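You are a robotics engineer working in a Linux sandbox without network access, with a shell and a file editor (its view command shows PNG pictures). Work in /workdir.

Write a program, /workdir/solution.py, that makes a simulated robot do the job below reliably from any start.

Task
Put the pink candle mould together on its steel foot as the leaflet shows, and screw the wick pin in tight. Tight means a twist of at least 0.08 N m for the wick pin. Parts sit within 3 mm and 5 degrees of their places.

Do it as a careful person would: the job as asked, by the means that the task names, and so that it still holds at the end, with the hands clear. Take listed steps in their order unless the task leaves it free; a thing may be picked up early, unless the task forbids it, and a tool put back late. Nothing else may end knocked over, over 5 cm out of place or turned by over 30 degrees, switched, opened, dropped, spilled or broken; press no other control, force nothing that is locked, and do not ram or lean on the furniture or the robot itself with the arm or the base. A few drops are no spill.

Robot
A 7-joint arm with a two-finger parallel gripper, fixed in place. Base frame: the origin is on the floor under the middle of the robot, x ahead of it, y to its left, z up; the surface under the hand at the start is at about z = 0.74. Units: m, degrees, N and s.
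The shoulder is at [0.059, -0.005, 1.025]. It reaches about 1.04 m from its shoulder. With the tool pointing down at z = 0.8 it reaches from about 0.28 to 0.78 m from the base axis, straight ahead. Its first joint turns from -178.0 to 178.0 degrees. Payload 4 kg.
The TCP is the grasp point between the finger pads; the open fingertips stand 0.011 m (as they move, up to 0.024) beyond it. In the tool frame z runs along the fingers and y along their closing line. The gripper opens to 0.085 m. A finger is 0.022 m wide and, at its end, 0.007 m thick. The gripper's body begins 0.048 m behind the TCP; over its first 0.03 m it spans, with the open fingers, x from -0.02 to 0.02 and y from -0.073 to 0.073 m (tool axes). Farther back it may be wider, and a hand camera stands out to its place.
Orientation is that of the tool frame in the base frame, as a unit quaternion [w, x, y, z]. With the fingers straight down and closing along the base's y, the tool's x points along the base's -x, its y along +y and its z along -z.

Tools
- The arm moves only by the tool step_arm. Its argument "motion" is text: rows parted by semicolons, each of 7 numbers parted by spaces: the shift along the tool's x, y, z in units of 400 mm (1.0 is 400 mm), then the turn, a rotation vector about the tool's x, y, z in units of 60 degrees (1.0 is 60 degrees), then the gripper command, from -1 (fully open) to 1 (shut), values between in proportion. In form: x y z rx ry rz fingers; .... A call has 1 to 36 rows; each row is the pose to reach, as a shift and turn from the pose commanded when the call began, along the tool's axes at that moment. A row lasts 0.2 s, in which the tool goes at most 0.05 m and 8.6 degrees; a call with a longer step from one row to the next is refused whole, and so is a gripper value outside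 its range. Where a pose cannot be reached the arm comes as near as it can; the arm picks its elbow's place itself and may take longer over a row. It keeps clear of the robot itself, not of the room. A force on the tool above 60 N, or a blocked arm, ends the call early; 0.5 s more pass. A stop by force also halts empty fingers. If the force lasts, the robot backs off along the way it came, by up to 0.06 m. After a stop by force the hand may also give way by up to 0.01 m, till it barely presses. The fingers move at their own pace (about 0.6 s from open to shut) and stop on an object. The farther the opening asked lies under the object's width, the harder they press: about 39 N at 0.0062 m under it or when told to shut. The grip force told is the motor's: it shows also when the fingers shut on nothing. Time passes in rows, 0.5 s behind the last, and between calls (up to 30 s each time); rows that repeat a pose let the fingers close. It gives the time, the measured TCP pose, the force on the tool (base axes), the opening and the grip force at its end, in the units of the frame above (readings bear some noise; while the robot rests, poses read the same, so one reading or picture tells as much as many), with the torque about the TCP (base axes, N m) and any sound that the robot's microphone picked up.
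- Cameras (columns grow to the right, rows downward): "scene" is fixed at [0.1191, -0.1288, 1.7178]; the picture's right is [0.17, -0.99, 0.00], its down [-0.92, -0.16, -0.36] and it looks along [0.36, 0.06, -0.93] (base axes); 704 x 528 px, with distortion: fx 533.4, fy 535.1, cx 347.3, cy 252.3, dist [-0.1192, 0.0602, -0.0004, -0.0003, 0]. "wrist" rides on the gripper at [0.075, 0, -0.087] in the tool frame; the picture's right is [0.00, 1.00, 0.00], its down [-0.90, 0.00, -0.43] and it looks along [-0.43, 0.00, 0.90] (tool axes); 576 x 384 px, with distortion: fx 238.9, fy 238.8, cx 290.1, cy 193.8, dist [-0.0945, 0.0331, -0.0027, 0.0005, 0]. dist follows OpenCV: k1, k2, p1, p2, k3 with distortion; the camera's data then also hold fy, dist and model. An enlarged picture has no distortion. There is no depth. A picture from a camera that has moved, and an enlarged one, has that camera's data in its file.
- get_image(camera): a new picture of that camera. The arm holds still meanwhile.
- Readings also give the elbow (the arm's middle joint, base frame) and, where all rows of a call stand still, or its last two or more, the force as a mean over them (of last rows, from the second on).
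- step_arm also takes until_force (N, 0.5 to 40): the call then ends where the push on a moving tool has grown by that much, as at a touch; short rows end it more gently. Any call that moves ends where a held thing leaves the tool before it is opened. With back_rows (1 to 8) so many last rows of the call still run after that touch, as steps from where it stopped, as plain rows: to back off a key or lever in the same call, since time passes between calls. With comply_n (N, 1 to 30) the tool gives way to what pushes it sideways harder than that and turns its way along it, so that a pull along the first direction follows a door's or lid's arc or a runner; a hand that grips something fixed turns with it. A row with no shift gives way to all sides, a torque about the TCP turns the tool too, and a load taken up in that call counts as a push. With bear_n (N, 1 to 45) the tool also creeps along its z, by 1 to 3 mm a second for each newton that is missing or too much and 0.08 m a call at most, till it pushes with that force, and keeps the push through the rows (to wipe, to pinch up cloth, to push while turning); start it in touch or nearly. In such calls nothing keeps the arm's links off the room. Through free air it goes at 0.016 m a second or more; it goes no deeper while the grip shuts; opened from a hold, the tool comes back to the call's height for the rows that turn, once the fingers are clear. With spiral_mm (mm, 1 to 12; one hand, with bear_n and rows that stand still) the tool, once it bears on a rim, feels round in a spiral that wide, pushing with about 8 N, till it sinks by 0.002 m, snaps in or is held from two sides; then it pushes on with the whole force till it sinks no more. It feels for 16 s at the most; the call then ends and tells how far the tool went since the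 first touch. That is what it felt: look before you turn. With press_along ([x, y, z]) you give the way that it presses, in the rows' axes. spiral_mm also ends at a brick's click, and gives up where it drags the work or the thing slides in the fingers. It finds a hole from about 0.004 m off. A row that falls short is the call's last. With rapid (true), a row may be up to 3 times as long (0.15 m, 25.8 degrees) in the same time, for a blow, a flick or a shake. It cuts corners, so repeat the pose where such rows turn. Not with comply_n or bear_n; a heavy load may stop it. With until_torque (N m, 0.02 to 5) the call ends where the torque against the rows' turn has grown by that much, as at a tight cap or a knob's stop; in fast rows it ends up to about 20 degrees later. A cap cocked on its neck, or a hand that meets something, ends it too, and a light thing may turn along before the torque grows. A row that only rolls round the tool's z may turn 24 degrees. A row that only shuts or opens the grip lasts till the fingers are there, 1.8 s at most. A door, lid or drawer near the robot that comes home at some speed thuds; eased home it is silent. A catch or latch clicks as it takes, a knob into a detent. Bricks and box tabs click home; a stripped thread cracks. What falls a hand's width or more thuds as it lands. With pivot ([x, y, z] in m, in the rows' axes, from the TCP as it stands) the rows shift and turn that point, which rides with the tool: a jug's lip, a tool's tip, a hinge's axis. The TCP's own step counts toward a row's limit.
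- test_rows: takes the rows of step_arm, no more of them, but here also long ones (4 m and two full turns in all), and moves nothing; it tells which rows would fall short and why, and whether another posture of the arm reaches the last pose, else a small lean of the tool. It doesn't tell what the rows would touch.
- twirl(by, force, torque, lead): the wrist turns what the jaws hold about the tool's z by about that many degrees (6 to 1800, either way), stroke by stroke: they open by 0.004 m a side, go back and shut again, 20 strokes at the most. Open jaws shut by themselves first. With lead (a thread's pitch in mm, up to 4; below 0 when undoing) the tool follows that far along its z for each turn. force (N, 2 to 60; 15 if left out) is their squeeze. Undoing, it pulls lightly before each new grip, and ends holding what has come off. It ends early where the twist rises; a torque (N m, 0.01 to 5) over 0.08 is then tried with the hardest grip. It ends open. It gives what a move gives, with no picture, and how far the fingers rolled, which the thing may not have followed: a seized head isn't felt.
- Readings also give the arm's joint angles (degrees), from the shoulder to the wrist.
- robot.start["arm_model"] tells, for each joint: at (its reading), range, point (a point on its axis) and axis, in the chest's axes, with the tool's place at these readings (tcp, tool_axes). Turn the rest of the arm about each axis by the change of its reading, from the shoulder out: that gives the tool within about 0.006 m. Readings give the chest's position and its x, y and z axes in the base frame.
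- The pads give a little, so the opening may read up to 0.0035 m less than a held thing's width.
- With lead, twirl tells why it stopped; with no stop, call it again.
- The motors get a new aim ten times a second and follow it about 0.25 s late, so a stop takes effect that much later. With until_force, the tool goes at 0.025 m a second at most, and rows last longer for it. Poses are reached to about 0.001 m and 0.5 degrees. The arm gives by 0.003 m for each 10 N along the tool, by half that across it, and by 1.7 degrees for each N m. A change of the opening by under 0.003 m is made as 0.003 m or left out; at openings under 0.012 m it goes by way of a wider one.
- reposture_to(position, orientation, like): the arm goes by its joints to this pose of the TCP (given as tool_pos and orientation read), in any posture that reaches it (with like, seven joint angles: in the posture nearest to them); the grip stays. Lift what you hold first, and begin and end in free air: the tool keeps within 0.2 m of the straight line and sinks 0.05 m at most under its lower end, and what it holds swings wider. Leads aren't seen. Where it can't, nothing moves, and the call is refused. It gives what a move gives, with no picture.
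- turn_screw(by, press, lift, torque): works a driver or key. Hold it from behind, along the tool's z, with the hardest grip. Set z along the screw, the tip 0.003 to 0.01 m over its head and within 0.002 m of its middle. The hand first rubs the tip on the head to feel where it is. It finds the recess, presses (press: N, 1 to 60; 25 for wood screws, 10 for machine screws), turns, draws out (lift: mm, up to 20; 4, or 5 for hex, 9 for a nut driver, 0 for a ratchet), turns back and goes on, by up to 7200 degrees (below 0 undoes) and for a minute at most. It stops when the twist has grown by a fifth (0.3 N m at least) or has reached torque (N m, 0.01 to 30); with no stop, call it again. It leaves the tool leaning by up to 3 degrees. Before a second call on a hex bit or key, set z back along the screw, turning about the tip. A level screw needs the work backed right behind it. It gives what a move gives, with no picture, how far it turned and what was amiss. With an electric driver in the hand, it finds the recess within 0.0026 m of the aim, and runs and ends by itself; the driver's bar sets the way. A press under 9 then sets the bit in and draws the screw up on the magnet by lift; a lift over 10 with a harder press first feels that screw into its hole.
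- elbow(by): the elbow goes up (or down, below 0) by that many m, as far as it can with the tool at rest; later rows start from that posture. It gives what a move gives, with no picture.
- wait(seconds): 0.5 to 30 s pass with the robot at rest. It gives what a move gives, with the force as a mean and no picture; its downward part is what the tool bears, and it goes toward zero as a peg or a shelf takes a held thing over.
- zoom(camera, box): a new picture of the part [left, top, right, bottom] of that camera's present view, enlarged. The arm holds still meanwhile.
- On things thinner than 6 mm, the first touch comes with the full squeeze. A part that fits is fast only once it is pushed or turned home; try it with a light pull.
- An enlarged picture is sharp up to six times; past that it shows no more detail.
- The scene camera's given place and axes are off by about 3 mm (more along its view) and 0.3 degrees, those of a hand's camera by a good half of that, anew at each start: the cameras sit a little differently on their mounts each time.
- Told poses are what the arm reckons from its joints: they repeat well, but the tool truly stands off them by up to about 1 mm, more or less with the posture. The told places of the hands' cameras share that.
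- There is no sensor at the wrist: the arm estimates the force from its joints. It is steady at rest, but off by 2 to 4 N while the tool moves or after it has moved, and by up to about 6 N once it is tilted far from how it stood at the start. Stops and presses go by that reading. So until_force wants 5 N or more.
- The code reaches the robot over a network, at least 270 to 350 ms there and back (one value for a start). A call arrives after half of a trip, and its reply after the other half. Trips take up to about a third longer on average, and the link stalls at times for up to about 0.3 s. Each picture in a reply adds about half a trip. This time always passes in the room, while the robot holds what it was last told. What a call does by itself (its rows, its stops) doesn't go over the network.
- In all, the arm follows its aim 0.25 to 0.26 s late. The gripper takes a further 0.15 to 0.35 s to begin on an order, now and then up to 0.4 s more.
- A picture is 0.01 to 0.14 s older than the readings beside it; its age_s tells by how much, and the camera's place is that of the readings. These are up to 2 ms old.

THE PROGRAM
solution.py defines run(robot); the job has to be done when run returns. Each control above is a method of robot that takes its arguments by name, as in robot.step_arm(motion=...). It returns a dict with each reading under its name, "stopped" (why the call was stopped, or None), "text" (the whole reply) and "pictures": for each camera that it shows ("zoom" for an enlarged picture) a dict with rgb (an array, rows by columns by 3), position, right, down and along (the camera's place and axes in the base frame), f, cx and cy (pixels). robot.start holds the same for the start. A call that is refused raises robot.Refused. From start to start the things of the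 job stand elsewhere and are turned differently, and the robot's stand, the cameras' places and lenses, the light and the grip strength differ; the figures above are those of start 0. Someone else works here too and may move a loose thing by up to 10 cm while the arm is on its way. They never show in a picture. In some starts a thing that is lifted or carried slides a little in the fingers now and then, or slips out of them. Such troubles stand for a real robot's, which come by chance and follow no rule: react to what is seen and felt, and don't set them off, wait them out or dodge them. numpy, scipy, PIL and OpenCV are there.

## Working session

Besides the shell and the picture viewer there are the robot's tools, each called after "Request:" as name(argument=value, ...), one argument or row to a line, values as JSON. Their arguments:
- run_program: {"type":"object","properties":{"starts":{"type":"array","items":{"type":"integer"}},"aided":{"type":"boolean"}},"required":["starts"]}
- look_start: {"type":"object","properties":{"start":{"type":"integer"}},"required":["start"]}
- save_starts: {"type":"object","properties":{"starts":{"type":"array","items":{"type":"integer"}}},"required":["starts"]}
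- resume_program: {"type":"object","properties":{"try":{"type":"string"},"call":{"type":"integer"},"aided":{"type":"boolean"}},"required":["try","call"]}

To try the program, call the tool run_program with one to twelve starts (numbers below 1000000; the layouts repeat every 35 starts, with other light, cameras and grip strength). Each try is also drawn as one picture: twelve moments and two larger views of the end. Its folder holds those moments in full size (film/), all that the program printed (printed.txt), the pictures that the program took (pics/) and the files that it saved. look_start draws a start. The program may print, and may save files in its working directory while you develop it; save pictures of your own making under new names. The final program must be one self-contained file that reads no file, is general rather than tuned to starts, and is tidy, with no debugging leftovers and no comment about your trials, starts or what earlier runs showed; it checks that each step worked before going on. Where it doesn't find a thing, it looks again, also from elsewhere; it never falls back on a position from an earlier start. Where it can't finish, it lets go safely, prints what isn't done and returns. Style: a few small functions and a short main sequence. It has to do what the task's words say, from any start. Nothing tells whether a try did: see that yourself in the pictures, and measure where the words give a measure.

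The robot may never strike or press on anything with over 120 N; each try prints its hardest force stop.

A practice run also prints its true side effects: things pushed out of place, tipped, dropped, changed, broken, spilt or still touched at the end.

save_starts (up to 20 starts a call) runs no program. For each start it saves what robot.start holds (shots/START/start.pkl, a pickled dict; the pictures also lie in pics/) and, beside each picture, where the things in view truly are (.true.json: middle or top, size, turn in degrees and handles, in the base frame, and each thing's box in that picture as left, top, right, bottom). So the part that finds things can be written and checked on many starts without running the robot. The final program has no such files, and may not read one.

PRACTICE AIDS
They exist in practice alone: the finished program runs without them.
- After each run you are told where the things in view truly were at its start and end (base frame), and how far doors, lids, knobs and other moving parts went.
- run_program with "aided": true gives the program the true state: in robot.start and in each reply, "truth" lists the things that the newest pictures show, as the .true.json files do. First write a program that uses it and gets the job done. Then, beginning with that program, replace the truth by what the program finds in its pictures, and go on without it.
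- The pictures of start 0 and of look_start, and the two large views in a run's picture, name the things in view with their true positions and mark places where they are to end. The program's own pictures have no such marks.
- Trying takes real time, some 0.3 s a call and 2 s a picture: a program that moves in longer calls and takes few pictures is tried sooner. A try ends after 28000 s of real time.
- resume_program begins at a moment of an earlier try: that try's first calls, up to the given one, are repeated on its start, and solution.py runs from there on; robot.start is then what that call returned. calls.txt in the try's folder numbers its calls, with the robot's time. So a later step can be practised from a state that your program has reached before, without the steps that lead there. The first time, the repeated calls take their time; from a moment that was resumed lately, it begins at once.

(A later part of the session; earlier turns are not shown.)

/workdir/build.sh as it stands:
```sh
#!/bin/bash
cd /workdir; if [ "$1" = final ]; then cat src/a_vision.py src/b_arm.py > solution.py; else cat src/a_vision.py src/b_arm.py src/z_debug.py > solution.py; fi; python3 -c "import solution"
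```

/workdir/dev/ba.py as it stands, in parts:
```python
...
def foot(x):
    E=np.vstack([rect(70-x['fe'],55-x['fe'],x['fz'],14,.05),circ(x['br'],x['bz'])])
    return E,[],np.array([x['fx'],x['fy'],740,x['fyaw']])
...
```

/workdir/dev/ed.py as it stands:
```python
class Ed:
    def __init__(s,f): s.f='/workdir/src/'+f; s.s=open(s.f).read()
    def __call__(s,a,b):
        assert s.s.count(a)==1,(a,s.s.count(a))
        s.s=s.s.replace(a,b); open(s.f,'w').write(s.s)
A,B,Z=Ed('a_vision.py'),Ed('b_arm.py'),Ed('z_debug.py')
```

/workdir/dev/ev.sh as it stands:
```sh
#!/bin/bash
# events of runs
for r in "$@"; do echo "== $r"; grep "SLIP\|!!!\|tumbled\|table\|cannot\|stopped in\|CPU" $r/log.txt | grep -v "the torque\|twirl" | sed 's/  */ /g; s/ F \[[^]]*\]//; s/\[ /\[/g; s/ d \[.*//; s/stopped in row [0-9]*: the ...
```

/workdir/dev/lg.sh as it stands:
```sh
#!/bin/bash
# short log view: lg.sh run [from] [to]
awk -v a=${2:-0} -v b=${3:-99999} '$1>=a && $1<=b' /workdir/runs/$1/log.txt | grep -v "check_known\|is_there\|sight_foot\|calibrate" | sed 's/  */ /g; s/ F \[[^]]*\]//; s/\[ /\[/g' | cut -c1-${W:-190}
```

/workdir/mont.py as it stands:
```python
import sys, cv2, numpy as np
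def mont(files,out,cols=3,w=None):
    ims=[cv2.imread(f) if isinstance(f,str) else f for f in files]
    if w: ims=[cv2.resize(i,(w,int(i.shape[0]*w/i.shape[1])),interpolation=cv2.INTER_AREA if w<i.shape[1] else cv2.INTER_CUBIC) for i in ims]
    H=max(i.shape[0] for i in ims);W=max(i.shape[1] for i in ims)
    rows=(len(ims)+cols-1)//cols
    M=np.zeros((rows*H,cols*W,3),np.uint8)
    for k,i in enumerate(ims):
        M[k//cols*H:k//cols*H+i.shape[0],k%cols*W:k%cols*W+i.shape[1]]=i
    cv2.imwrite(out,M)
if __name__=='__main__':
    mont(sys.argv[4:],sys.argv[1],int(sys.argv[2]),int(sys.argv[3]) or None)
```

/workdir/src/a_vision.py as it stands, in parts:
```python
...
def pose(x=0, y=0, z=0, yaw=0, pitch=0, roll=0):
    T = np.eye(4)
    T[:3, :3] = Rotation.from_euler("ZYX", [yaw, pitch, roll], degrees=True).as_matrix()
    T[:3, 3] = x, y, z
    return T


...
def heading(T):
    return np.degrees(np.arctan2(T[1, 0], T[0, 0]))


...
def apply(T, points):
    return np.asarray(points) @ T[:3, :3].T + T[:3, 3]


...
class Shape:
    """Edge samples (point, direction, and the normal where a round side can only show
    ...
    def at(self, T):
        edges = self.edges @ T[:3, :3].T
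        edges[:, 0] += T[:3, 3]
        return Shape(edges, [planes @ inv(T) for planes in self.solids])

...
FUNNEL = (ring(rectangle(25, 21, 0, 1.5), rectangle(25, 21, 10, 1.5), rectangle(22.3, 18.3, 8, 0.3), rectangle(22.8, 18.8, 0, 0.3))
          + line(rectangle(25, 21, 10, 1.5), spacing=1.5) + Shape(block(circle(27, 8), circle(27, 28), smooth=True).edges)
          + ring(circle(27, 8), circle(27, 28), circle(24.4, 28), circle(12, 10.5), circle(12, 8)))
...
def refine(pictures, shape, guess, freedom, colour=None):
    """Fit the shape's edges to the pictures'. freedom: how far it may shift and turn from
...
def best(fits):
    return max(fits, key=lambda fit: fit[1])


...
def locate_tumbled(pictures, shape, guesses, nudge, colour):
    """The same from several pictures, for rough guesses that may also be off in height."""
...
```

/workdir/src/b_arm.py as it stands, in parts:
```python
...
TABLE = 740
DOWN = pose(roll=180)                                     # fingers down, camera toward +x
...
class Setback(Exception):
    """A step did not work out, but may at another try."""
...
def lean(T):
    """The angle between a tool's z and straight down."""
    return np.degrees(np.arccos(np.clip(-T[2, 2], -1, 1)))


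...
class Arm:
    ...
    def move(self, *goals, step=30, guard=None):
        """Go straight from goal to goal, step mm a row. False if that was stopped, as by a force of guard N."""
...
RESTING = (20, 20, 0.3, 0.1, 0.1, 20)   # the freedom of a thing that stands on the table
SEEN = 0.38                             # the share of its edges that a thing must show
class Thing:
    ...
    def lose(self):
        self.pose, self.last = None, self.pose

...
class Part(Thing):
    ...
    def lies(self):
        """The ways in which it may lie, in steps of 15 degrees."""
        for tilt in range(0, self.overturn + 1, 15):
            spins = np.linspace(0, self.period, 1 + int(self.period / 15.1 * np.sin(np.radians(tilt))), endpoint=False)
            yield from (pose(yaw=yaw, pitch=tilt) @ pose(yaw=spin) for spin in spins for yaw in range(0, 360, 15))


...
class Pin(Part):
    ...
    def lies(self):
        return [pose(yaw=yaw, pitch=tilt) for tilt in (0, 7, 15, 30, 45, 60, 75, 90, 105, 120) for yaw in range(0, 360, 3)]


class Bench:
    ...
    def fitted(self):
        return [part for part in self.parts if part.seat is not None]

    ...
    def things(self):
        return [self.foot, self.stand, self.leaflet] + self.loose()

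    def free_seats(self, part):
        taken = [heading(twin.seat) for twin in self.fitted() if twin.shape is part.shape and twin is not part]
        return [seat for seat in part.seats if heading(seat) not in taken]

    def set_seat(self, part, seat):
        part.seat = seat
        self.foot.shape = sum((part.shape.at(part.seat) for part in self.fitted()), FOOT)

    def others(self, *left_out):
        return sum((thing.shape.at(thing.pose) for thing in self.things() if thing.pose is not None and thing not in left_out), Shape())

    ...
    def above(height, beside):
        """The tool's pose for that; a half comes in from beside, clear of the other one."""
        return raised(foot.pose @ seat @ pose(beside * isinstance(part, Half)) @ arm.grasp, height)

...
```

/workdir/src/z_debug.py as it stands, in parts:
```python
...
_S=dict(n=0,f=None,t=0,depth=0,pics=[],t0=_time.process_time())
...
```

Request:
run_program(
  starts=[1,3,4,9,11],
)

```text
start 1: the program ran to its end; ended at 715 s after 216 calls; force stops 0; side effects: none; picture: runs/018_start1/film.png
truly, at the start (base frame, m): pink mould half middle [0.585, -0.308, 0.786], turned 160.0 degrees; pink mould half middle [0.643, 0.171, 0.786], turned -151.0 degrees; blue mould band middle [0.63, 0.044, 0.746], turned -180.0 degrees; yellow mould band middle [0.684, -0.065, 0.746], turned 166.0 degrees; red mould band middle [0.596, -0.063, 0.746], turned 53.0 degrees; mould funnel middle [0.727, -0.368, 0.754], turned 35.0 degrees; wick pin middle [0.733, 0.031, 0.82], turned 17.0 degrees
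truly, at the end (base frame, m): pink mould half middle [0.709, -0.2, 0.802], turned -90.0 degrees; pink mould half middle [0.708, -0.171, 0.802], turned 90.0 degrees; blue mould band middle [0.709, -0.185, 0.792], turned 90.0 degrees; yellow mould band middle [0.708, -0.186, 0.812], turned -90.0 degrees; red mould band middle [0.708, -0.185, 0.832], turned 91.0 degrees; mould funnel middle [0.708, -0.186, 0.854], turned 90.0 degrees; wick pin middle [0.708, -0.185, 0.828], turned -28.0 degrees; steel mould foot middle [0.708, -0.185, 0.757], turned -90.0 degrees; leaflet middle [0.97, -0.159, 0.873], turned -88.0 degrees; pin stand middle [0.732, 0.032, 0.767], turned -73.0 degrees; clear ribboned lid middle [0.76, -0.512, 0.767], turned 1.0 degrees; orange hexagon wax melt middle [0.603, -0.55, 0.751], turned -73.0 degrees
Trying again: the mould half slipped out of the fingers.
Trying again: the mould half slipped out of the fingers.
The mould is together and the wick pin is tight.

start 3: the program ran to its end; ended at 488 s after 163 calls; force stops 0; side effects: none; picture: runs/018_start3/film.png
truly, at the start (base frame, m): pink mould half middle [0.661, -0.15, 0.786], turned -45.0 degrees; pink mould half middle [0.693, 0.152, 0.786], turned 42.0 degrees; blue mould band middle [0.542, 0.15, 0.746], turned 0.0 degrees; yellow mould band middle [0.457, -0.234, 0.746], turned -9.0 degrees; red mould band middle [0.457, 0.138, 0.746], turned 136.0 degrees; mould funnel middle [0.482, -0.055, 0.754], turned -120.0 degrees; wick pin middle [0.539, 0.245, 0.82], turned 25.0 degrees; pin stand middle [0.538, 0.246, 0.767], turned -65.0 degrees
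truly, at the end (base frame, m): pink mould half middle [0.608, 0.03, 0.802], turned 90.0 degrees; pink mould half middle [0.608, 0.001, 0.802], turned -90.0 degrees; blue mould band middle [0.608, 0.015, 0.792], turned 90.0 degrees; yellow mould band middle [0.608, 0.015, 0.812], turned 90.0 degrees; red mould band middle [0.608, 0.015, 0.832], turned 90.0 degrees; mould funnel middle [0.607, 0.015, 0.854], turned -90.0 degrees; wick pin middle [0.608, 0.015, 0.828], turned -12.0 degrees; steel mould foot middle [0.608, 0.015, 0.757], turned -90.0 degrees; leaflet middle [0.871, 0.01, 0.873], turned -86.0 degrees; pin stand middle [0.538, 0.246, 0.767], turned -65.0 degrees; clear ribboned lid middle [0.66, -0.312, 0.767], turned 1.0 degrees; orange hexagon wax melt middle [0.503, -0.35, 0.751], turned -73.0 degrees
The mould is together and the wick pin is tight.

start 4: the program ran to its end; ended at 547 s after 174 calls; force stops 0; side effects: none; picture: runs/018_start4/film.png
truly, at the start (base frame, m): pink mould half middle [0.709, -0.278, 0.786], turned 92.0 degrees; pink mould half middle [0.59, 0.025, 0.786], turned 34.0 degrees; blue mould band middle [0.482, -0.01, 0.746], turned -64.0 degrees; yellow mould band middle [0.726, -0.173, 0.746], turned 89.0 degrees; red mould band middle [0.699, 0.012, 0.746], turned 170.0 degrees; mould funnel middle [0.475, -0.301, 0.754], turned 127.0 degrees; wick pin middle [0.56, 0.119, 0.82], turned -14.0 degrees; pin stand middle [0.56, 0.121, 0.767], turned -104.0 degrees
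truly, at the end (base frame, m): pink mould half middle [0.609, -0.12, 0.802], turned 90.0 degrees; pink mould half middle [0.608, -0.15, 0.802], turned -90.0 degrees; blue mould band middle [0.608, -0.135, 0.792], turned -90.0 degrees; yellow mould band middle [0.609, -0.135, 0.812], turned 90.0 degrees; red mould band middle [0.609, -0.135, 0.832], turned 90.0 degrees; mould funnel middle [0.609, -0.135, 0.854], turned 90.0 degrees; wick pin middle [0.608, -0.135, 0.828], turned -12.0 degrees; steel mould foot middle [0.608, -0.135, 0.757], turned -90.0 degrees; leaflet middle [0.87, -0.129, 0.873], turned -90.0 degrees; pin stand middle [0.56, 0.12, 0.767], turned -104.0 degrees; clear ribboned lid middle [0.66, -0.462, 0.767], turned 1.0 degrees; orange hexagon wax melt middle [0.503, -0.5, 0.751], turned -73.0 degrees
Trying again: the funnel slipped out of the fingers.
The mould is together and the wick pin is tight.

start 9: the program ran to its end; ended at 519 s after 173 calls; force stops 0; side effects: none; picture: runs/018_start9/film.png
truly, at the start (base frame, m): pink mould half middle [0.758, -0.085, 0.786], turned 39.0 degrees; pink mould half middle [0.675, 0.01, 0.786], turned -20.0 degrees; blue mould band middle [0.518, 0.083, 0.746], turned 44.0 degrees; yellow mould band middle [0.543, -0.189, 0.746], turned -110.0 degrees; red mould band middle [0.522, -0.086, 0.746], turned 167.0 degrees; mould funnel middle [0.558, -0.324, 0.754], turned 152.0 degrees; wick pin middle [0.638, 0.106, 0.82], turned 25.0 degrees; steel mould foot middle [0.658, -0.135, 0.757], turned -90.0 degrees
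truly, at the end (base frame, m): pink mould half middle [0.658, -0.121, 0.802], turned 91.0 degrees; pink mould half middle [0.658, -0.15, 0.802], turned -89.0 degrees; blue mould band middle [0.658, -0.135, 0.792], turned -89.0 degrees; yellow mould band middle [0.658, -0.135, 0.812], turned -89.0 degrees; red mould band middle [0.658, -0.135, 0.832], turned 91.0 degrees; mould funnel middle [0.658, -0.135, 0.854], turned 92.0 degrees; wick pin middle [0.658, -0.135, 0.828], turned 16.0 degrees; steel mould foot middle [0.658, -0.135, 0.757], turned -90.0 degrees; leaflet middle [0.914, -0.107, 0.873], turned -90.0 degrees; pin stand middle [0.636, 0.107, 0.767], turned -65.0 degrees; clear ribboned lid middle [0.71, -0.462, 0.767], turned 1.0 degrees; orange hexagon wax melt middle [0.553, -0.5, 0.751], turned -73.0 degrees
Trying again: the mould half does not sit right.
The mould is together and the wick pin is tight.

start 11: the program ran to its end; ended at 2055 s after 567 calls; force stops 0; side effects: none; picture: runs/018_start11/film.png
truly, at the start (base frame, m): pink mould half middle [0.66, -0.239, 0.786], turned -76.0 degrees; pink mould half middle [0.442, 0.048, 0.786], turned -177.0 degrees; blue mould band middle [0.411, -0.066, 0.746], turned -116.0 degrees; yellow mould band middle [0.439, -0.18, 0.746], turned -156.0 degrees; red mould band middle [0.588, 0.012, 0.746], turned 7.0 degrees; mould funnel middle [0.607, -0.311, 0.754], turned 119.0 degrees; wick pin middle [0.521, 0.105, 0.82], turned 4.0 degrees; orange hexagon wax melt middle [0.453, -0.5, 0.751], turned -73.0 degrees; purple triangle wax melt middle [0.486, -0.568, 0.751], turned -50.0 degrees; clear ribboned lid middle [0.61, -0.462, 0.767], turned 1.0 degrees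; steel mould foot middle [0.558, -0.135, 0.757], turned -90.0 degrees; yellow star wax melt middle [0.49, -0.641, 0.751], turned -112.0 degrees
truly, at the end (base frame, m): pink mould half middle [0.559, -0.15, 0.802], turned -90.0 degrees; pink mould half middle [0.559, -0.121, 0.802], turned 90.0 degrees; blue mould band middle [0.559, -0.135, 0.792], turned -90.0 degrees; yellow mould band middle [0.559, -0.135, 0.812], turned -90.0 degrees; red mould band middle [0.559, -0.136, 0.832], turned -90.0 degrees; mould funnel middle [0.558, -0.135, 0.854], turned 90.0 degrees; wick pin middle [0.521, 0.105, 0.82], turned 4.0 degrees; steel mould foot middle [0.558, -0.135, 0.757], turned -90.0 degrees
Trying again: the blue band is not where it was.
Trying again: the yellow band slipped out of the fingers.
Trying again: the red band is not where it was.
Trying again: the red band is not where it was.
Trying again: the red band is not where it was.
Trying again: the red band is not where it was.
Trying again: the red band is not where it was.
Trying again: the red band is not where it was.
Trying again: the red band is not where it was.
Stopped: the red band is not to be seen. Not done: fitting the red band, fitting the wick pin, tightening the wick pin.
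```

```bash
cd /workdir; dev/ev.sh runs/018_start{1,4,9}; dev/ev.sh runs/018_start11 | head -24; grep -n "is_there" runs/018_start11/log.txt | sed 's/  */ /g' | cut -c1-150 | sed -n '28,50p'
```

```text
== runs/018_start1
 32.0 SLIP at [618.5 -253.2 865. -38.3 -0.3 0.1] travel set_in w 25.2  []
 32.0 !!! Trying again: the mould half slipped out of the fingers.
 44.3 locate_tumbled v014 hunt 485 pink share 0.59 [607.5 -273.5 783.1 148.6 0. -1.5]
 90.2 SLIP at [703.6 -155.3 884.1 -87.4 -0.2 -0.1] travel set_in w 25.2  []
 90.2 !!! Trying again: the mould half slipped out of the fingers.
 103.5 locate_tumbled v018 hunt 485 pink share 0.32 [676.1 -113.9 781.9 -121.8 77. 138. ]
 138.9 locate_tumbled v020 hunt 485 pink share 0.75 [674.3 -96.4 773.1 -86.8 79.7 172.5]
 138.9 PLAN mould half at [681.9 -134.9 792.3 -86.8 79.7 172.5] grasp [1.5 -0. 28.9 0. -50. -0. ] 50 lean 50 50 ('table', array([595.5, -329.8, 739. , -30. , 0. , 0. ])) 
 216.9 locate_tumbled v024 hunt 485 pink share 0.75 [605.6 -337.4 782.6 -30.3 -0.1 -0.2]
 712.6 !!! The mould is together and the wick pin is tight.
 714.6 CPU 154.791849665
== runs/018_start4
 224.9 SLIP at [475.1 -274.8 790. 31.2 0.1 -0.2] travel set_in w 44.1  []
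 224.9 !!! Trying again: the funnel slipped out of the fingers.
 237.3 locate_tumbled v038 hunt 707 steel share 0.69 [473.6 -279. 755.1 122.5 -0.3 0.1]
 545.2 !!! The mould is together and the wick pin is tight.
 547.2 CPU 48.533760762
== runs/018_start9
 81.0 !!! Trying again: the mould half does not sit right.
 253.6 set_in [658.4 -134.2 880.3 -91.1 -0.4 -0.2] ('OFF', array([-0.8, 0.1, -7.5, -0.5, 0.1, -0. ])) w 53.2 j [150 -53 145 62 29 73 -94] stopped in row 5: the force on t
 516.7 !!! The mould is together and the wick pin is tight.
 518.7 CPU 20.371226978
== runs/018_start11
 79.2 set_in [558.4 -121.8 860.7 -90.2 0.4 0.2] ('OFF', array([-0.5, -0. , -5.2, 0.2, -0.1, 0.1])) w 34.9 j [-6 38 13 89 -10 54 -68] stopped in row 8: the force on the to
 106.7 !!! Trying again: the blue band is not where it was.
 119.1 locate_tumbled v024 hunt 332 blue share 0.60 [467.7 14. 746.4 64.3 -0.6 -0.8]
 193.9 SLIP at [437.3 -175.8 789.6 -58.7 -0.3 0. ] travel set_in w 47.199999999999996  []
 193.9 !!! Trying again: the yellow band slipped out of the fingers.
 206.1 locate_tumbled v033 hunt 292 yellow share 0.00 [595.4 -105.5 800.4 -5. -5. -5. ]
 224.2 locate_tumbled v035 hunt 292 yellow share 0.00 [550.7 -133.3 845.6 -157. -44.8 99.9]
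 243.7 locate_tumbled v037 hunt 292 yellow share 0.53 [439.9 -180.6 746.3 -156.2 -0.5 -0. ]
 285.9 set_in [558.8 -135.2 846. -0.5 -0.3 0.5] ('OFF', array([0.6, -0.5, -17.9, 0.3, 0.2, 0.3])) w 56.9 j [-18 40 -4 88 3 52 13] stopped in row 13: the force on the tool
 388.7 locate_tumbled v055 hunt 264 red share 0.20 [555. -125.3 817. -90.6 -5.3 10.3]
 405.5 locate_tumbled v057 hunt 264 red share 0.33 [555.9 -143.1 791.8 92. -0.4 19.5]
 421.1 locate_tumbled v059 hunt 264 red share 0.38 [558. -147.3 782.8 179.9 -0.1 11.8]
 437.2 locate_tumbled v061 hunt 264 red share 0.28 [559.6 -125.7 803.3 -106.4 -25.7 39.6]
 456.2 locate_tumbled v064 hunt 264 red share 0.34 [559.4 -134.5 835.8 -90.4 -8. 4.7]
 473.1 locate_tumbled v066 hunt 264 red share 0.11 [563.7 -128.9 783.3 -92.1 17.1 12.1]
 490.9 locate_tumbled v068 hunt 264 red share 0.37 [558.3 -126.1 764.4 179.8 0.4 13.6]
 508.9 locate_tumbled v070 hunt 264 red share 0.00 [897.6 -93.1 739.4 -5. -5. -5. ]
 527.9 locate_tumbled v072 hunt 264 red share 0.24 [576.8 -462.7 774.3 -171.1 40.1 101.2]
 546.7 locate_tumbled v074 hunt 264 red share 0.29 [675.6 -458.1 756.9 -178.7 2.7 82. ]
 566.9 locate_tumbled v076 hunt 264 red share 0.23 [557.3 -126.7 804.5 -90.6 -11. 5.7]
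 589.3 locate_tumbled v079 hunt 264 red share 0.16 [558.7 -157.8 817.9 -115.2 -66.8 26.5]
 608.5 locate_tumbled v081 hunt 264 red share 0.28 [568. -129.4 774.2 -92.3 -14.8 10. ]
 627.6 locate_tumbled v083 hunt 264 red share 0.22 [558.2 -126.3 764.9 0.8 -5.3 5.9]
127: 178.2 refine v030 is_there 707 steel share 0.75 [ 607.7 -309.6 740.2 119.2 0.1 -0. ] d [ 0.8 -1. 0. -0. 0. 0.9]
128: 178.2 refine v030 is_there 485 pink share 0.39 [ 559.8 -133.8 756. 92.4 -0. -0. ] d [ 2.1 -1.7 -0. -0. -0. 2.5]
129: 178.2 refine v030 is_there 332 blue share 0.30 [ 560.4 -134.1 785.2 90.2 -0.4 -0.1] d [ 1.2 -1.9 0. 0. 0. 0.2]
141: 200.4 refine v032 is_there 2270 brass share 0.63 [ 559.4 -134.2 740. 90. -0. 0. ] d [ 1.7 -0.9 0. 0. -0. 0.1]
142: 200.4 refine v032 is_there 295 wood share 0.74 [521.6 107.4 739.8 4.4 -0. 0. ] d [ 0.9 0.6 -0. 0. -0. 0.5]
143: 200.4 refine v032 is_there 264 red share 0.67 [590.1 12.6 740. 6.2 -0. 0. ] d [ 1.2 0.6 0. 0. -0. -0.4]
144: 200.4 refine v032 is_there 707 steel share 0.76 [ 608. -309.9 740.2 118.7 0.1 -0. ] d [ 0.4 -1.2 0. -0. 0. 0.3]
145: 200.4 refine v032 is_there 485 pink share 0.40 [ 557.5 -133.5 756. 89.7 -0. -0. ] d [ 2.5 1. 0. -0. -0. -0.2]
146: 200.4 refine v032 is_there 332 blue share 0.30 [ 559.6 -132.6 786. 92.7 0. -0. ] d [ 3.3 -1.1 0. -0. 0. 2.8]
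186: 305.8 refine v044 is_there 2562 brass share 0.58 [ 559. -134.6 740.1 89.8 0. 0. ] d [ 1. -0.4 0.1 0. 0. 0. ]
187: 305.8 refine v044 is_there 295 wood share 0.75 [521. 107. 739.8 3.9 -0. 0. ] d [ 0.4 0.3 -0. 0. -0. 0. ]
188: 305.8 refine v044 is_there 264 red share 0.68 [589.7 12.3 740. 6.3 -0. 0. ] d [ 0.7 0.4 0. 0. -0. -0.2]
189: 305.8 refine v044 is_there 707 steel share 0.75 [ 607.6 -310.1 740.2 118.7 0.1 -0. ] d [ 0.4 -0.7 0. -0. 0. 0.4]
190: 305.8 refine v044 is_there 332 blue share 0.26 [ 559.3 -132.4 786. 91.2 0. -0. ] d [ 3.5 -0.9 0. -0. 0. 1.3]
191: 305.8 refine v044 is_there 292 yellow share 0.51 [ 560. -136.6 806.7 -90. 0.7 2. ] d [ 1.1 0.4 -0. -0. -0. 0.2]
214: 344.7 refine v049 is_there 2826 brass share 0.65 [ 559.3 -134.4 740. 89.7 -0. 0. ] d [ 1.2 -0.8 0. 0. -0. -0.4]
215: 344.7 refine v049 is_there 295 wood share 0.74 [521. 107.5 739.8 4.1 0. 0. ] d [ 0.3 0.8 -0. 0. -0. 0.2]
216: 344.7 refine v049 is_there 707 steel share 0.76 [ 607.4 -309.8 740.2 119.5 0.1 -0. ] d [ 0.8 -0.7 0. 0. 0. 1.2]
217: 344.7 refine v049 is_there 292 yellow share 0.53 [ 559.5 -134.6 806. -91.9 -0. -0. ] d [-1. 0.9 0. -0. -0. -1.7]
218: 344.7 refine v049 is_there 264 red share 0.71 [ 560. -135.4 825.7 -90.2 0.3 0.4] d [-0.5 1.2 0. 0. -0. -0.1]
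241: 383.3 refine v054 is_there 3533 brass share 0.66 [ 558.7 -134.8 740.1 90. 0. 0. ] d [ 0.8 -0.1 0.1 0. 0. -0. ]
242: 383.3 refine v054 is_there 295 wood share 0.73 [521. 107. 739.8 4.2 -0. 0. ] d [ 0.3 0.3 -0. 0. -0. 0.3]
243: 383.3 refine v054 is_there 264 red share 0.19 [ 558.5 -135.1 826. -89.7 0. -0. ] d [-0.6 -0. -0. -0. 0. 0.2]
```

```bash
cd /workdir; f(){ awk -v a=$2 -v b=$3 '$1>=a && $1<=b' runs/$1/log.txt | grep -v "is_there" | sed 's/  */ /g; s/ j \[[^]]*\]//; s/\[ /\[/g; s/stopped in row.*/STOP/' | cut -c1-170; echo; }; f 018_start11 66 98; f 018_start11 272 300;  f 018_start9 66 98; f 018_start9 244 266
```

```text
 71.2 travel [557.9 -103.1 883.9 -89.8 0. -0. ] w 34.9 F [1.4, 1.1, -0.3] 
 71.2 locate v017 sight_foot 1453 share 0.74 [558.4 -135.7 740. 90. 0. 0. ] d [-0.1 -0.4 0. 0. 0. -0.1]
 71.2 locate v017 measure 485 pink share 0.68 [557.2 -103.8 879.2 -89.4 0.2 179.8] d [0.8 0. 4.3 0. 0.1 -0.1]
 73.3 set_in [558.4 -118.4 883.4 -90.1 0.1 -0. ] w 34.9 F [1.3, 0.8, 0.1] 
 74.6 set_in [558.4 -118.4 876.2 -90.1 0.1 -0. ] w 34.9 F [0.9, 0.8, 0.9] 
 74.6 locate v018 sight_foot 1453 share 0.70 [558.4 -135.7 740. 90.1 0. 0. ] d [0. 0. 0. 0. 0. 0.]
 74.6 locate v018 measure 485 pink share 0.65 [558.1 -118.5 876. -90.1 -0.4 179.8] d [-0.2 0. 0.2 -0.1 0.2 -0. ]
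 76.7 set_in [558.4 -122.3 876.5 -90.1 0.3 0. ] w 34.9 F [0.8, 0.4, -0.2] 
 79.2 set_in [558.4 -121.8 860.7 -90.2 0.4 0.2] ('OFF', array([-0.5, -0. , -5.2, 0.2, -0.1, 0.1])) w 34.9 F [0.6, 1.8, -0.4] STOP
 81.0 set_in [558.4 -122.3 876.5 -90.1 0.3 0. ] w 34.9 F [0.1, 2.7, -1.7] 
 82.0 set_in [558.4 -118.6 876.5 -90.1 0.3 0. ] w 34.9 F [0.0, 1.3, -0.2] 
 83.0 set_in [558.4 -118.6 876.5 -90.1 0.3 0. ] w 34.9 F [-0.2, 1.2, -0.7] 
 83.0 locate v019 sight_foot 1453 share 0.68 [558.5 -136.2 740. 89.9 -0. 0. ] d [-0.6 -0.1 0. 0. -0. -0.2]
 83.0 locate v019 measure 485 pink share 0.67 [558.5 -118.9 876.5 -90.1 -0.2 179.7] d [-0.2 -0. -0.1 -0.1 0.5 -0.1]
 85.1 set_in [558.5 -123. 876.4 -90.3 0.8 0.1] w 34.9 F [0.0, 2.2, 0.2] 
 87.5 set_in [558.5 -123. 855.4 -90.3 0.8 0.1] w 34.9 F [0.3, 1.7, 1.0] 
 89.0 grip [558.5 -123. 855.4 -90.3 0.8 0.1] w 46.4 F [0.4, 1.7, 0.5] 
 90.8 release [558.5 -123.7 900.4 -90.3 0.8 0.1] w 46.4 F [1.0, 0.6, -0.6] 
 90.8 locate v020 sight_foot 1453 share 0.64 [558.2 -135.9 740. 89.9 -0. 0. ] d [0.3 0.4 0. 0. -0. -0. ]
 90.8 locate v020 inspect 485 pink share 0.67 [558.3 -135.3 756.1 89.4 -0. -0.3] d [0.9 0.2 0.1 -0.3 -0. -0.5]
 96.8 travel [400. -80. 1230. 0. -25. -0.] w 46.4 F [2.3, 1.2, 0.8] 

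 277.1 travel [558.5 -135.9 884.5 -0.1 0. -0. ] w 56.9 F [-0.4, -0.6, -0.3] 
 277.1 locate v040 sight_foot 2270 share 0.58 [558.7 -135.5 740. 89.6 -0. -0. ] d [0.5 -0.2 -0. -0. -0. -0.3]
 277.1 locate v040 measure 292 yellow share 0.73 [558.5 -135.5 884.7 -0.1 0.1 179.8] d [0.2 0. -0. -0.1 -0.2 0.1]
 279.1 set_in [558.5 -135.5 884.7 -0.2 -0.2 0.1] w 56.9 F [-0.5, -0.5, -0.2] 
 280.5 set_in [558.5 -135.5 874. -0.2 -0.2 0.1] w 56.9 F [0.8, -0.7, 1.0] 
 280.5 locate v041 sight_foot 2270 share 0.58 [558.5 -135.6 740. 89.7 -0. -0. ] d [-0.2 0.2 0. -0. -0. 0.1]
 280.5 locate v041 measure 292 yellow share 0.72 [558.1 -135.6 874. -0. -0.1 179.8] d [0. -0.1 0. -0.1 0. 0. ]
 282.4 set_in [558.3 -135.7 874.1 -0.1 -0.2 0.2] w 56.9 F [0.6, -0.9, 0.2] 
 285.9 set_in [558.8 -135.2 846. -0.5 -0.3 0.5] ('OFF', array([0.6, -0.5, -17.9, 0.3, 0.2, 0.3])) w 56.9 F [1.1, 1.1, -0.2] STOP
 287.9 set_in [558.3 -135.7 874.1 -0.1 -0.2 0.2] w 56.9 F [0.8, 1.2, -1.8] 
 288.9 set_in [558.3 -135.7 874.1 -0.1 -0.2 0.2] w 56.9 F [0.8, 1.2, -1.8] 
 290.0 set_in [558.3 -135.7 874.1 -0.1 -0.2 0.2] w 56.9 F [0.9, 1.3, -1.8] 
 290.0 locate v042 sight_foot 2270 share 0.60 [558.6 -135.5 740. 89.8 -0. -0. ] d [0.1 -0.1 0. -0. -0. 0.1]
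 290.0 locate v042 measure 292 yellow share 0.74 [558.6 -135.7 874.8 0.1 1.2 -179.5] d [0.3 0. -0.1 0.2 -1.2 -0.1]
 292.0 set_in [558.1 -135.5 873.9 -0.1 -1.4 -0. ] w 56.9 F [1.1, 1.8, -0.1] 
 296.0 set_in [558.1 -135.5 827.9 -0.1 -1.4 -0. ] w 56.9 F [1.1, 2.4, 1.6] 
 297.4 grip [558.1 -135.5 827.9 -0.1 -1.4 -0. ] w 69.1 F [0.9, 2.3, 1.3] 
 299.9 release [556.3 -135.5 903.9 -0.1 -1.4 -0. ] w 69.1 F [-0.2, 0.5, -1.1] 
 299.9 locate v043 sight_foot 2270 share 0.54 [558.6 -135.6 740. 89.8 -0. -0. ] d [-0.1 -0. 0. -0. -0. 0. ]
 299.9 locate v043 inspect 292 yellow share 0.68 [559.6 -135.5 806.7 -90.2 0.7 2. ] d [-0. 1. 0.7 2. 0.7 0. ]

 70.1 travel [658. -103. 883.9 89.9 0. -0. ] w 34.7 F [-0.2, 0.1, -0.8] 
 70.1 locate v017 sight_foot 1453 share 0.55 [658.4 -136. 740. 89.7 -0. -0. ] d [-0.5 -0.5 0. -0. -0. -0.2]
 70.1 locate v017 measure 485 pink share 0.78 [658.1 -104. 883.8 89.9 0.2 179.8] d [0.4 0.2 0.2 -0.1 -0.2 -0. ]
 72.1 set_in [658.3 -120. 884. 89.7 -0.2 0.1] w 34.7 F [0.2, -1.2, 0.1] 
 73.5 set_in [658.3 -120. 872.1 89.7 -0.2 0.1] w 34.7 F [-0.2, -1.2, -0.4] 
 73.5 locate v018 sight_foot 1453 share 0.55 [658.6 -136.1 740. 89.9 -0. -0. ] d [-0.1 -0.2 0. -0. -0. 0.2]
 73.5 locate v018 measure 485 pink share 0.78 [658.8 -119.5 872.4 89.8 -0. -179.9] d [0.1 -0. -0.2 -0. -0. 0.1]
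 75.6 set_in [658.5 -123.9 871.9 89.9 -0.2 0.2] w 34.7 F [0.3, -1.2, -1.1] 
 77.8 set_in [658.5 -123.9 850.9 89.9 -0.2 0.2] w 34.7 F [-0.9, -0.4, 0.7] 
 79.2 grip [658.5 -123.9 850.9 89.9 -0.2 0.2] w 46.5 F [-0.8, 0.1, 0.6] 
 81.0 release [658.6 -124. 895.9 89.9 -0.2 0.2] w 46.5 F [-0.8, -1.2, -0.6] 
 81.0 locate v019 sight_foot 1453 share 0.49 [658.4 -135.5 740. 89.9 -0. -0. ] d [0.7 0.2 0. -0. -0. 0. ]
 81.0 locate v019 inspect 485 pink share 0.71 [658.2 -135. 759.1 89.9 0.4 -0.1] d [1.1 0.4 3.1 -0.1 0.4 0.1]
 81.0 !!! Trying again: the mould half does not sit right.
 86.7 travel [400. -80. 1230. 0. -25. -0.] w 46.5 F [0.7, 1.2, -1.7] 
 88.0 grip [400. -80. 1230. 0. -25. -0.] w 85.1 F [0.5, 1.2, -1.4] 
 88.0 PLAN mould half at [658.2 -135. 759.1 89.9 0.4 -0.1] grasp [12.5 0. 94.9 0. 0. -0. ] 35 lean 0 0 seat 0.4s
 95.0 travel [655.8 -120.4 914.4 90.1 0.5 0.2] ('OFF', array([1.1, -2.2, 1.7, 0.2, -0.1, -0.2])) w 49.3 F [-1.5, -0.4, 0.3] 
 96.0 fit [658. -121.5 899. 89.9 0.4 -0.1] w 49.3 F [-0.4, -1.1, 0.2] 
 96.0 locate v021 sight_foot 1453 share 0.55 [658.5 -135.8 740. 89.8 -0. -0. ] d [-0.3 -0.1 0. -0. -0. -0.1]
 96.0 locate v021 inspect 485 pink share 0.73 [658.4 -135.4 758.3 89.9 0.3 -0.3] d [-0.3 -0.3 -0.9 -0.2 -0.1 0. ]

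 246.0 travel [658. -136.1 895.2 -89.8 0. -0. ] w 53.2 F [-0.1, 0.0, -1.4] 
 246.0 locate v039 sight_foot 2826 share 0.61 [658.2 -135.7 740. 90.2 -0. -0. ] d [0.3 -0.1 -0. -0. -0. -0. ]
 246.0 locate v039 measure 707 steel share 0.61 [657.8 -137.5 895.2 -88.8 0.7 179.8] d [0.7 0. 0.6 -0.4 -0.3 -1. ]
 248.1 set_in [658.2 -135. 895.8 -90.8 -0.3 0.4] w 53.2 F [0.3, -0.7, -0.6] 
 249.5 set_in [658.2 -135. 884.8 -90.8 -0.3 0.4] w 53.2 F [-0.4, 0.7, -0.4] 
 249.5 locate v040 sight_foot 2826 share 0.59 [658.4 -135.8 740. 90.1 -0. 0. ] d [-0.1 -0.3 -0. 0. -0. -0.1]
 249.5 locate v040 measure 707 steel share 0.65 [658. -135.3 884.5 -90.5 -0.5 -179.5] d [-0. 0. 0. 0.1 -0. -0.2]
 251.6 set_in [658.5 -135.1 884.8 -91.2 -0.3 0.3] w 53.2 F [-0.2, 0.3, -0.8] 
 253.6 set_in [658.4 -134.2 880.3 -91.1 -0.4 -0.2] ('OFF', array([-0.8, 0.1, -7.5, -0.5, 0.1, -0. ])) w 53.2 F [-1.3, 0.5, 0.2] STOP
 254.7 set_in [658.5 -135.1 884.8 -91.2 -0.3 0.3] w 53.2 F [-0.1, 0.4, -1.2] 
 255.7 set_in [658.5 -135.1 884.8 -91.2 -0.3 0.3] w 53.2 F [-0.2, 0.4, -1.1] 
 256.7 set_in [658.5 -135.1 884.8 -91.2 -0.3 0.3] w 53.2 F [-0.2, 0.4, -1.1] 
 256.7 locate v041 sight_foot 2826 share 0.57 [658.2 -135.8 740. 89.9 -0. 0. ] d [0. 0.3 -0. 0. -0. -0.2]
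 256.7 locate v041 measure 707 steel share 0.70 [658.8 -135.7 884.9 -85.8 -0. -179.4] d [-0.1 0. 0.1 -0. -0.1 -5.5]
 259.8 set_in [658.2 -135.2 885. -96.8 -0.4 0.3] w 53.2 F [0.6, 0.1, -1.2] 
 261.6 set_in [658.2 -135.2 873. -96.8 -0.4 0.3] w 53.2 F [1.7, 0.1, 0.4] 
 263.0 grip [658.2 -135.2 873. -96.8 -0.4 0.3] w 65.2 F [0.6, 0.3, -0.3] 
 264.8 release [658. -134.8 918. -96.8 -0.4 0.3] w 65.2 F [-0.2, 0.0, -0.1] 
 264.8 locate v042 sight_foot 2826 share 0.60 [658.6 -135.8 740. 90.1 -0. -0. ] d [-0. -0.4 -0. -0. -0. 0.2]
 264.8 locate v042 inspect 707 steel share 0.80 [658.2 -136.3 841.3 92.2 -0.4 0.1] d [-0.5 -0. 1.3 0.1 -0.4 2.3]
```

```bash
cd /workdir; dev/lg.sh 018_start9 228 246 | grep -v "travel\|grip"; python3 -c "
from mont import mont; import cv2
mont([cv2.resize(cv2.imread(f'runs/018_start9/v{n:03d}.jpg'),(660,440)) for n in (19,21,38,39,40,41)],'/tmp/m.png',3)"
```

```text
 233.7 fit [557.7 -326.7 817.4 -27.7 -0. -0. ] w 68.0 j [123 -59 132 72 44 67 -20] 
 233.7 locate v038 inspect 707 steel share 0.87 [558.1 -324.8 740.8 -28. 0. -0. ] d [-1.6 -0.5 0.6 -0. 0. 89.8]
 235.5 pick [558.1 -324.8 818. -28. 0. -0. ] w 68.0 j [122 -59 132 72 44 67 -21] 
 238.1 pick [558.1 -324.8 773. -28. 0. -0. ] w 68.0 j [123 -63 133 74 47 63 -23] 
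 246.0 locate v039 measure 707 steel share 0.61 [657.8 -137.5 895.2 -88.8 0.7 179.8] d [0.7 0. 0.6 -0.4 -0.3 -1. ]
```

View /tmp/m.png

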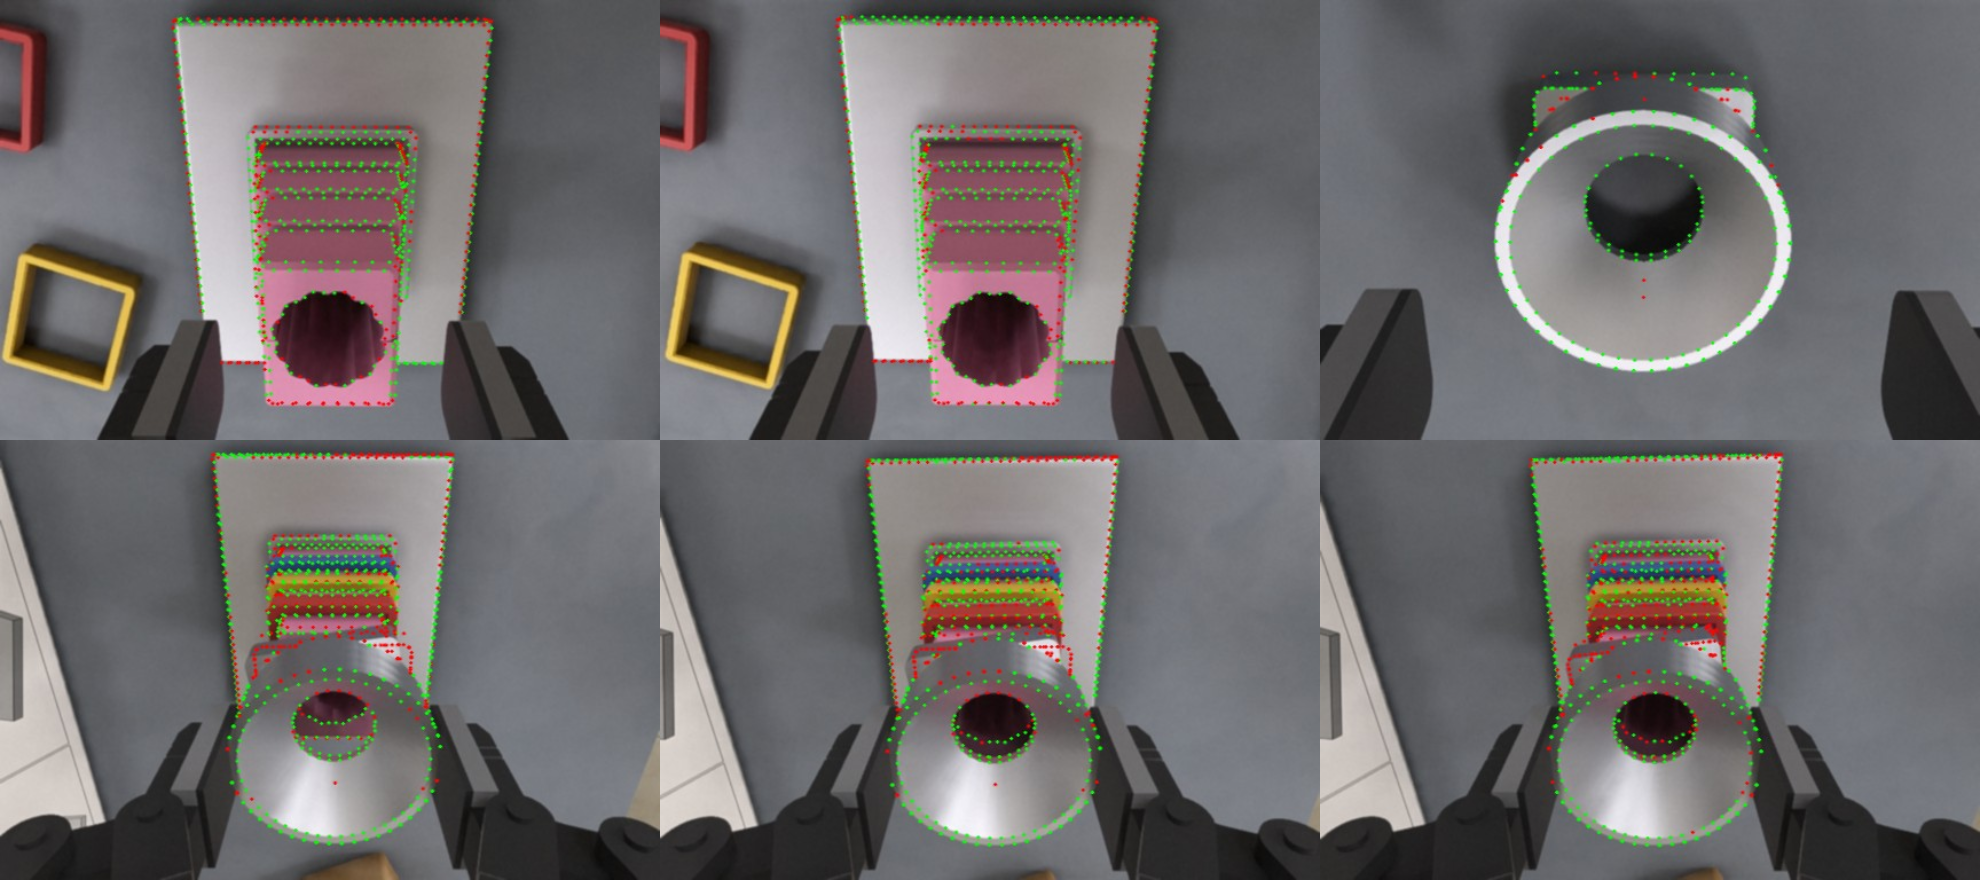

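```bash
cd /workdir/dev; python3 - <<'EOF'
from ed import *
B('''    """Give up the pose of each thing that the overview no longer shows there."""
    def is_there(thing):
        overview.blockers = bench.others(thing)
        found, share = refine([overview], thing.shape, thing.pose, RESTING, thing.colour)
        return share > 0.25 and norm(found[:3, 3] - thing.pose[:3, 3]) < 6

    for thing in bench.things():
        if thing.pose is not None and thing not in (bench.leaflet, bench.pin) and not is_there(thing):
            thing.lose()
    for part in bench.fitted()[-2:] if bench.foot.pose is not None else []:
        seat = part.seat
        bench.set_seat(part, None)
        if part is bench.pin or is_there(part):
            bench.set_seat(part, seat)
        else:
            part.lose()
    overview.blockers = Shape()
''','''    """Give up the pose of each standing thing, and of each half that no band holds yet, that is no longer there."""
    def is_there(thing):
        overview.blockers = bench.others(thing)
        found, share = refine([overview], thing.shape, thing.pose, RESTING, thing.colour)
        return share > 0.25 and norm(found[:3, 3] - thing.pose[:3, 3]) < 6

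    for thing in bench.things():
        if thing.pose is not None and thing is not bench.leaflet and stands(thing.pose) and not is_there(thing):
            thing.lose()
    for half in bench.fitted() if bench.foot.pose is not None and len(bench.fitted()) <= 2 else []:
        seat = half.seat
        bench.set_seat(half, None)
        if is_there(half):
            bench.set_seat(half, seat)
        else:
            half.lose()
    overview.blockers = Shape()
''')
B('''def levelled(T):
    """The pose flat on the table, if it is that within the errors of measurement."""
    return pose(*T[:2, 3], TABLE, heading(T)) if abs(T[2, 3] - TABLE) < 4 and lean(T @ DOWN) < 4 else T
''','''def stands(T):
    """Whether a pose is upright on the table, within the errors of measurement."""
    return abs(T[2, 3] - TABLE) < 4 and lean(T @ DOWN) < 4


def levelled(T):
    return pose(*T[:2, 3], TABLE, heading(T))
''')
B('''    last = apply(part.last, part.centre)
    return sorted(places, key=lambda place: norm(place[:2] - last[:2])) + [last]
''','''    last = apply(part.last, part.centre)
    if not any(norm(place - last) < 20 for place in places) and last[2] < TABLE + 80:
        places.append(np.r_[last[:2], TABLE + 26])
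    return sorted(places, key=lambda place: norm(place[:2] - last[:2]))
''')
B('for side in (70, -70)','for side in (110, -110)')
B('''        guesses = [pose(*place) @ lie for lie in part.lies()]
        fits.append(locate_tumbled(pictures, part.shape.at(centred), guesses, part.nudge, part.colour))
        if fits[-1][1] > 0.55:
            break
    found, share = best(fits)
    return levelled(found @ centred) if share > SEEN else None
''','''        guesses = [pose(*place) @ lie for lie in part.lies()]
        found, share = locate_tumbled(pictures, part.shape.at(centred), guesses, part.nudge, part.colour)
        fits += [(found @ centred, share)] + fits_on_seats(pictures, bench, part)
        if best(fits)[1] > 0.52:
            break
    found, share = best(fits)
    return None if share < 0.4 else levelled(found) if stands(found) else found
''')
B('''def hunt(arm''','''def fits_on_seats(pictures, bench, part):
    return [refine(pictures, part.shape, bench.foot.pose @ seat, (1, 1, 1, 1, 1, 1), part.colour) for seat in bench.free_seats(part)[:2]]


def hunt(arm''')
B("foot.pose = pose(*found[:2, 3], TABLE, heading(found))","foot.pose = levelled(found)")
B("RESTING if levelled(before) is not before else","RESTING if stands(before) else")
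B('''    if share < SEEN:
        part.lose()
''','''    if on_mould:
        found, share = best([(found, share - 0.03)] + fits_on_seats([picture], bench, part))
    if share < SEEN:
        part.lose()
''')
B("play = (2.5, 2.5, 2.5, 3.5, 3.5, 4) ","play = (2.5, 2.5, 3.2, 3.5, 3.5, 4) ")
B('''    if share < SEEN:
        raise Setback(f"the {part.name} is not to be seen in the hand")
    arm.grasp = arm.grasp @ inv(tool) @ arm.tool
''','''    held = tool @ inv(arm.grasp)
    if isinstance(part, Funnel):        # it may roll between the pads
        held, share = best(refine([picture], FUNNEL, held @ pose(yaw=yaw), (1, 1, 1, 1, 1, 5)) for yaw in range(-18, 19, 3))
    if share < SEEN:
        raise Setback(f"the {part.name} is not to be seen in the hand")
    arm.grasp = inv(held) @ arm.tool
''')
B("for guard in (8, 12, 16)","for guard in (10, 13, 16)")
B('''        if arm.move(above(0, 0.25), step=3, guard=guard):
''','''        arm.move(above(0, 0.25), step=3, guard=guard)
        if arm.tool[2, 3] < above(1.5, 0)[2, 3]:
''')
Z("_FAULT=0","_FAULT=0.8")
Z("if _S['depth']==0 and (who!='calibrate' or s>getattr(pics[0],'best',0.55)):\n            pics[0].best=s","if _S['depth']==0 and (who not in('calibrate','measure','fits_on_seats') or fn.__name__!='refine' or s>getattr(pics[0],'best'+who,0.3)):\n            setattr(pics[0],'best'+who+('' if fn.__name__=='refine' else 'x'),s)")
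EOF
cd ..; ./build.sh
```

```text
(no output)
```

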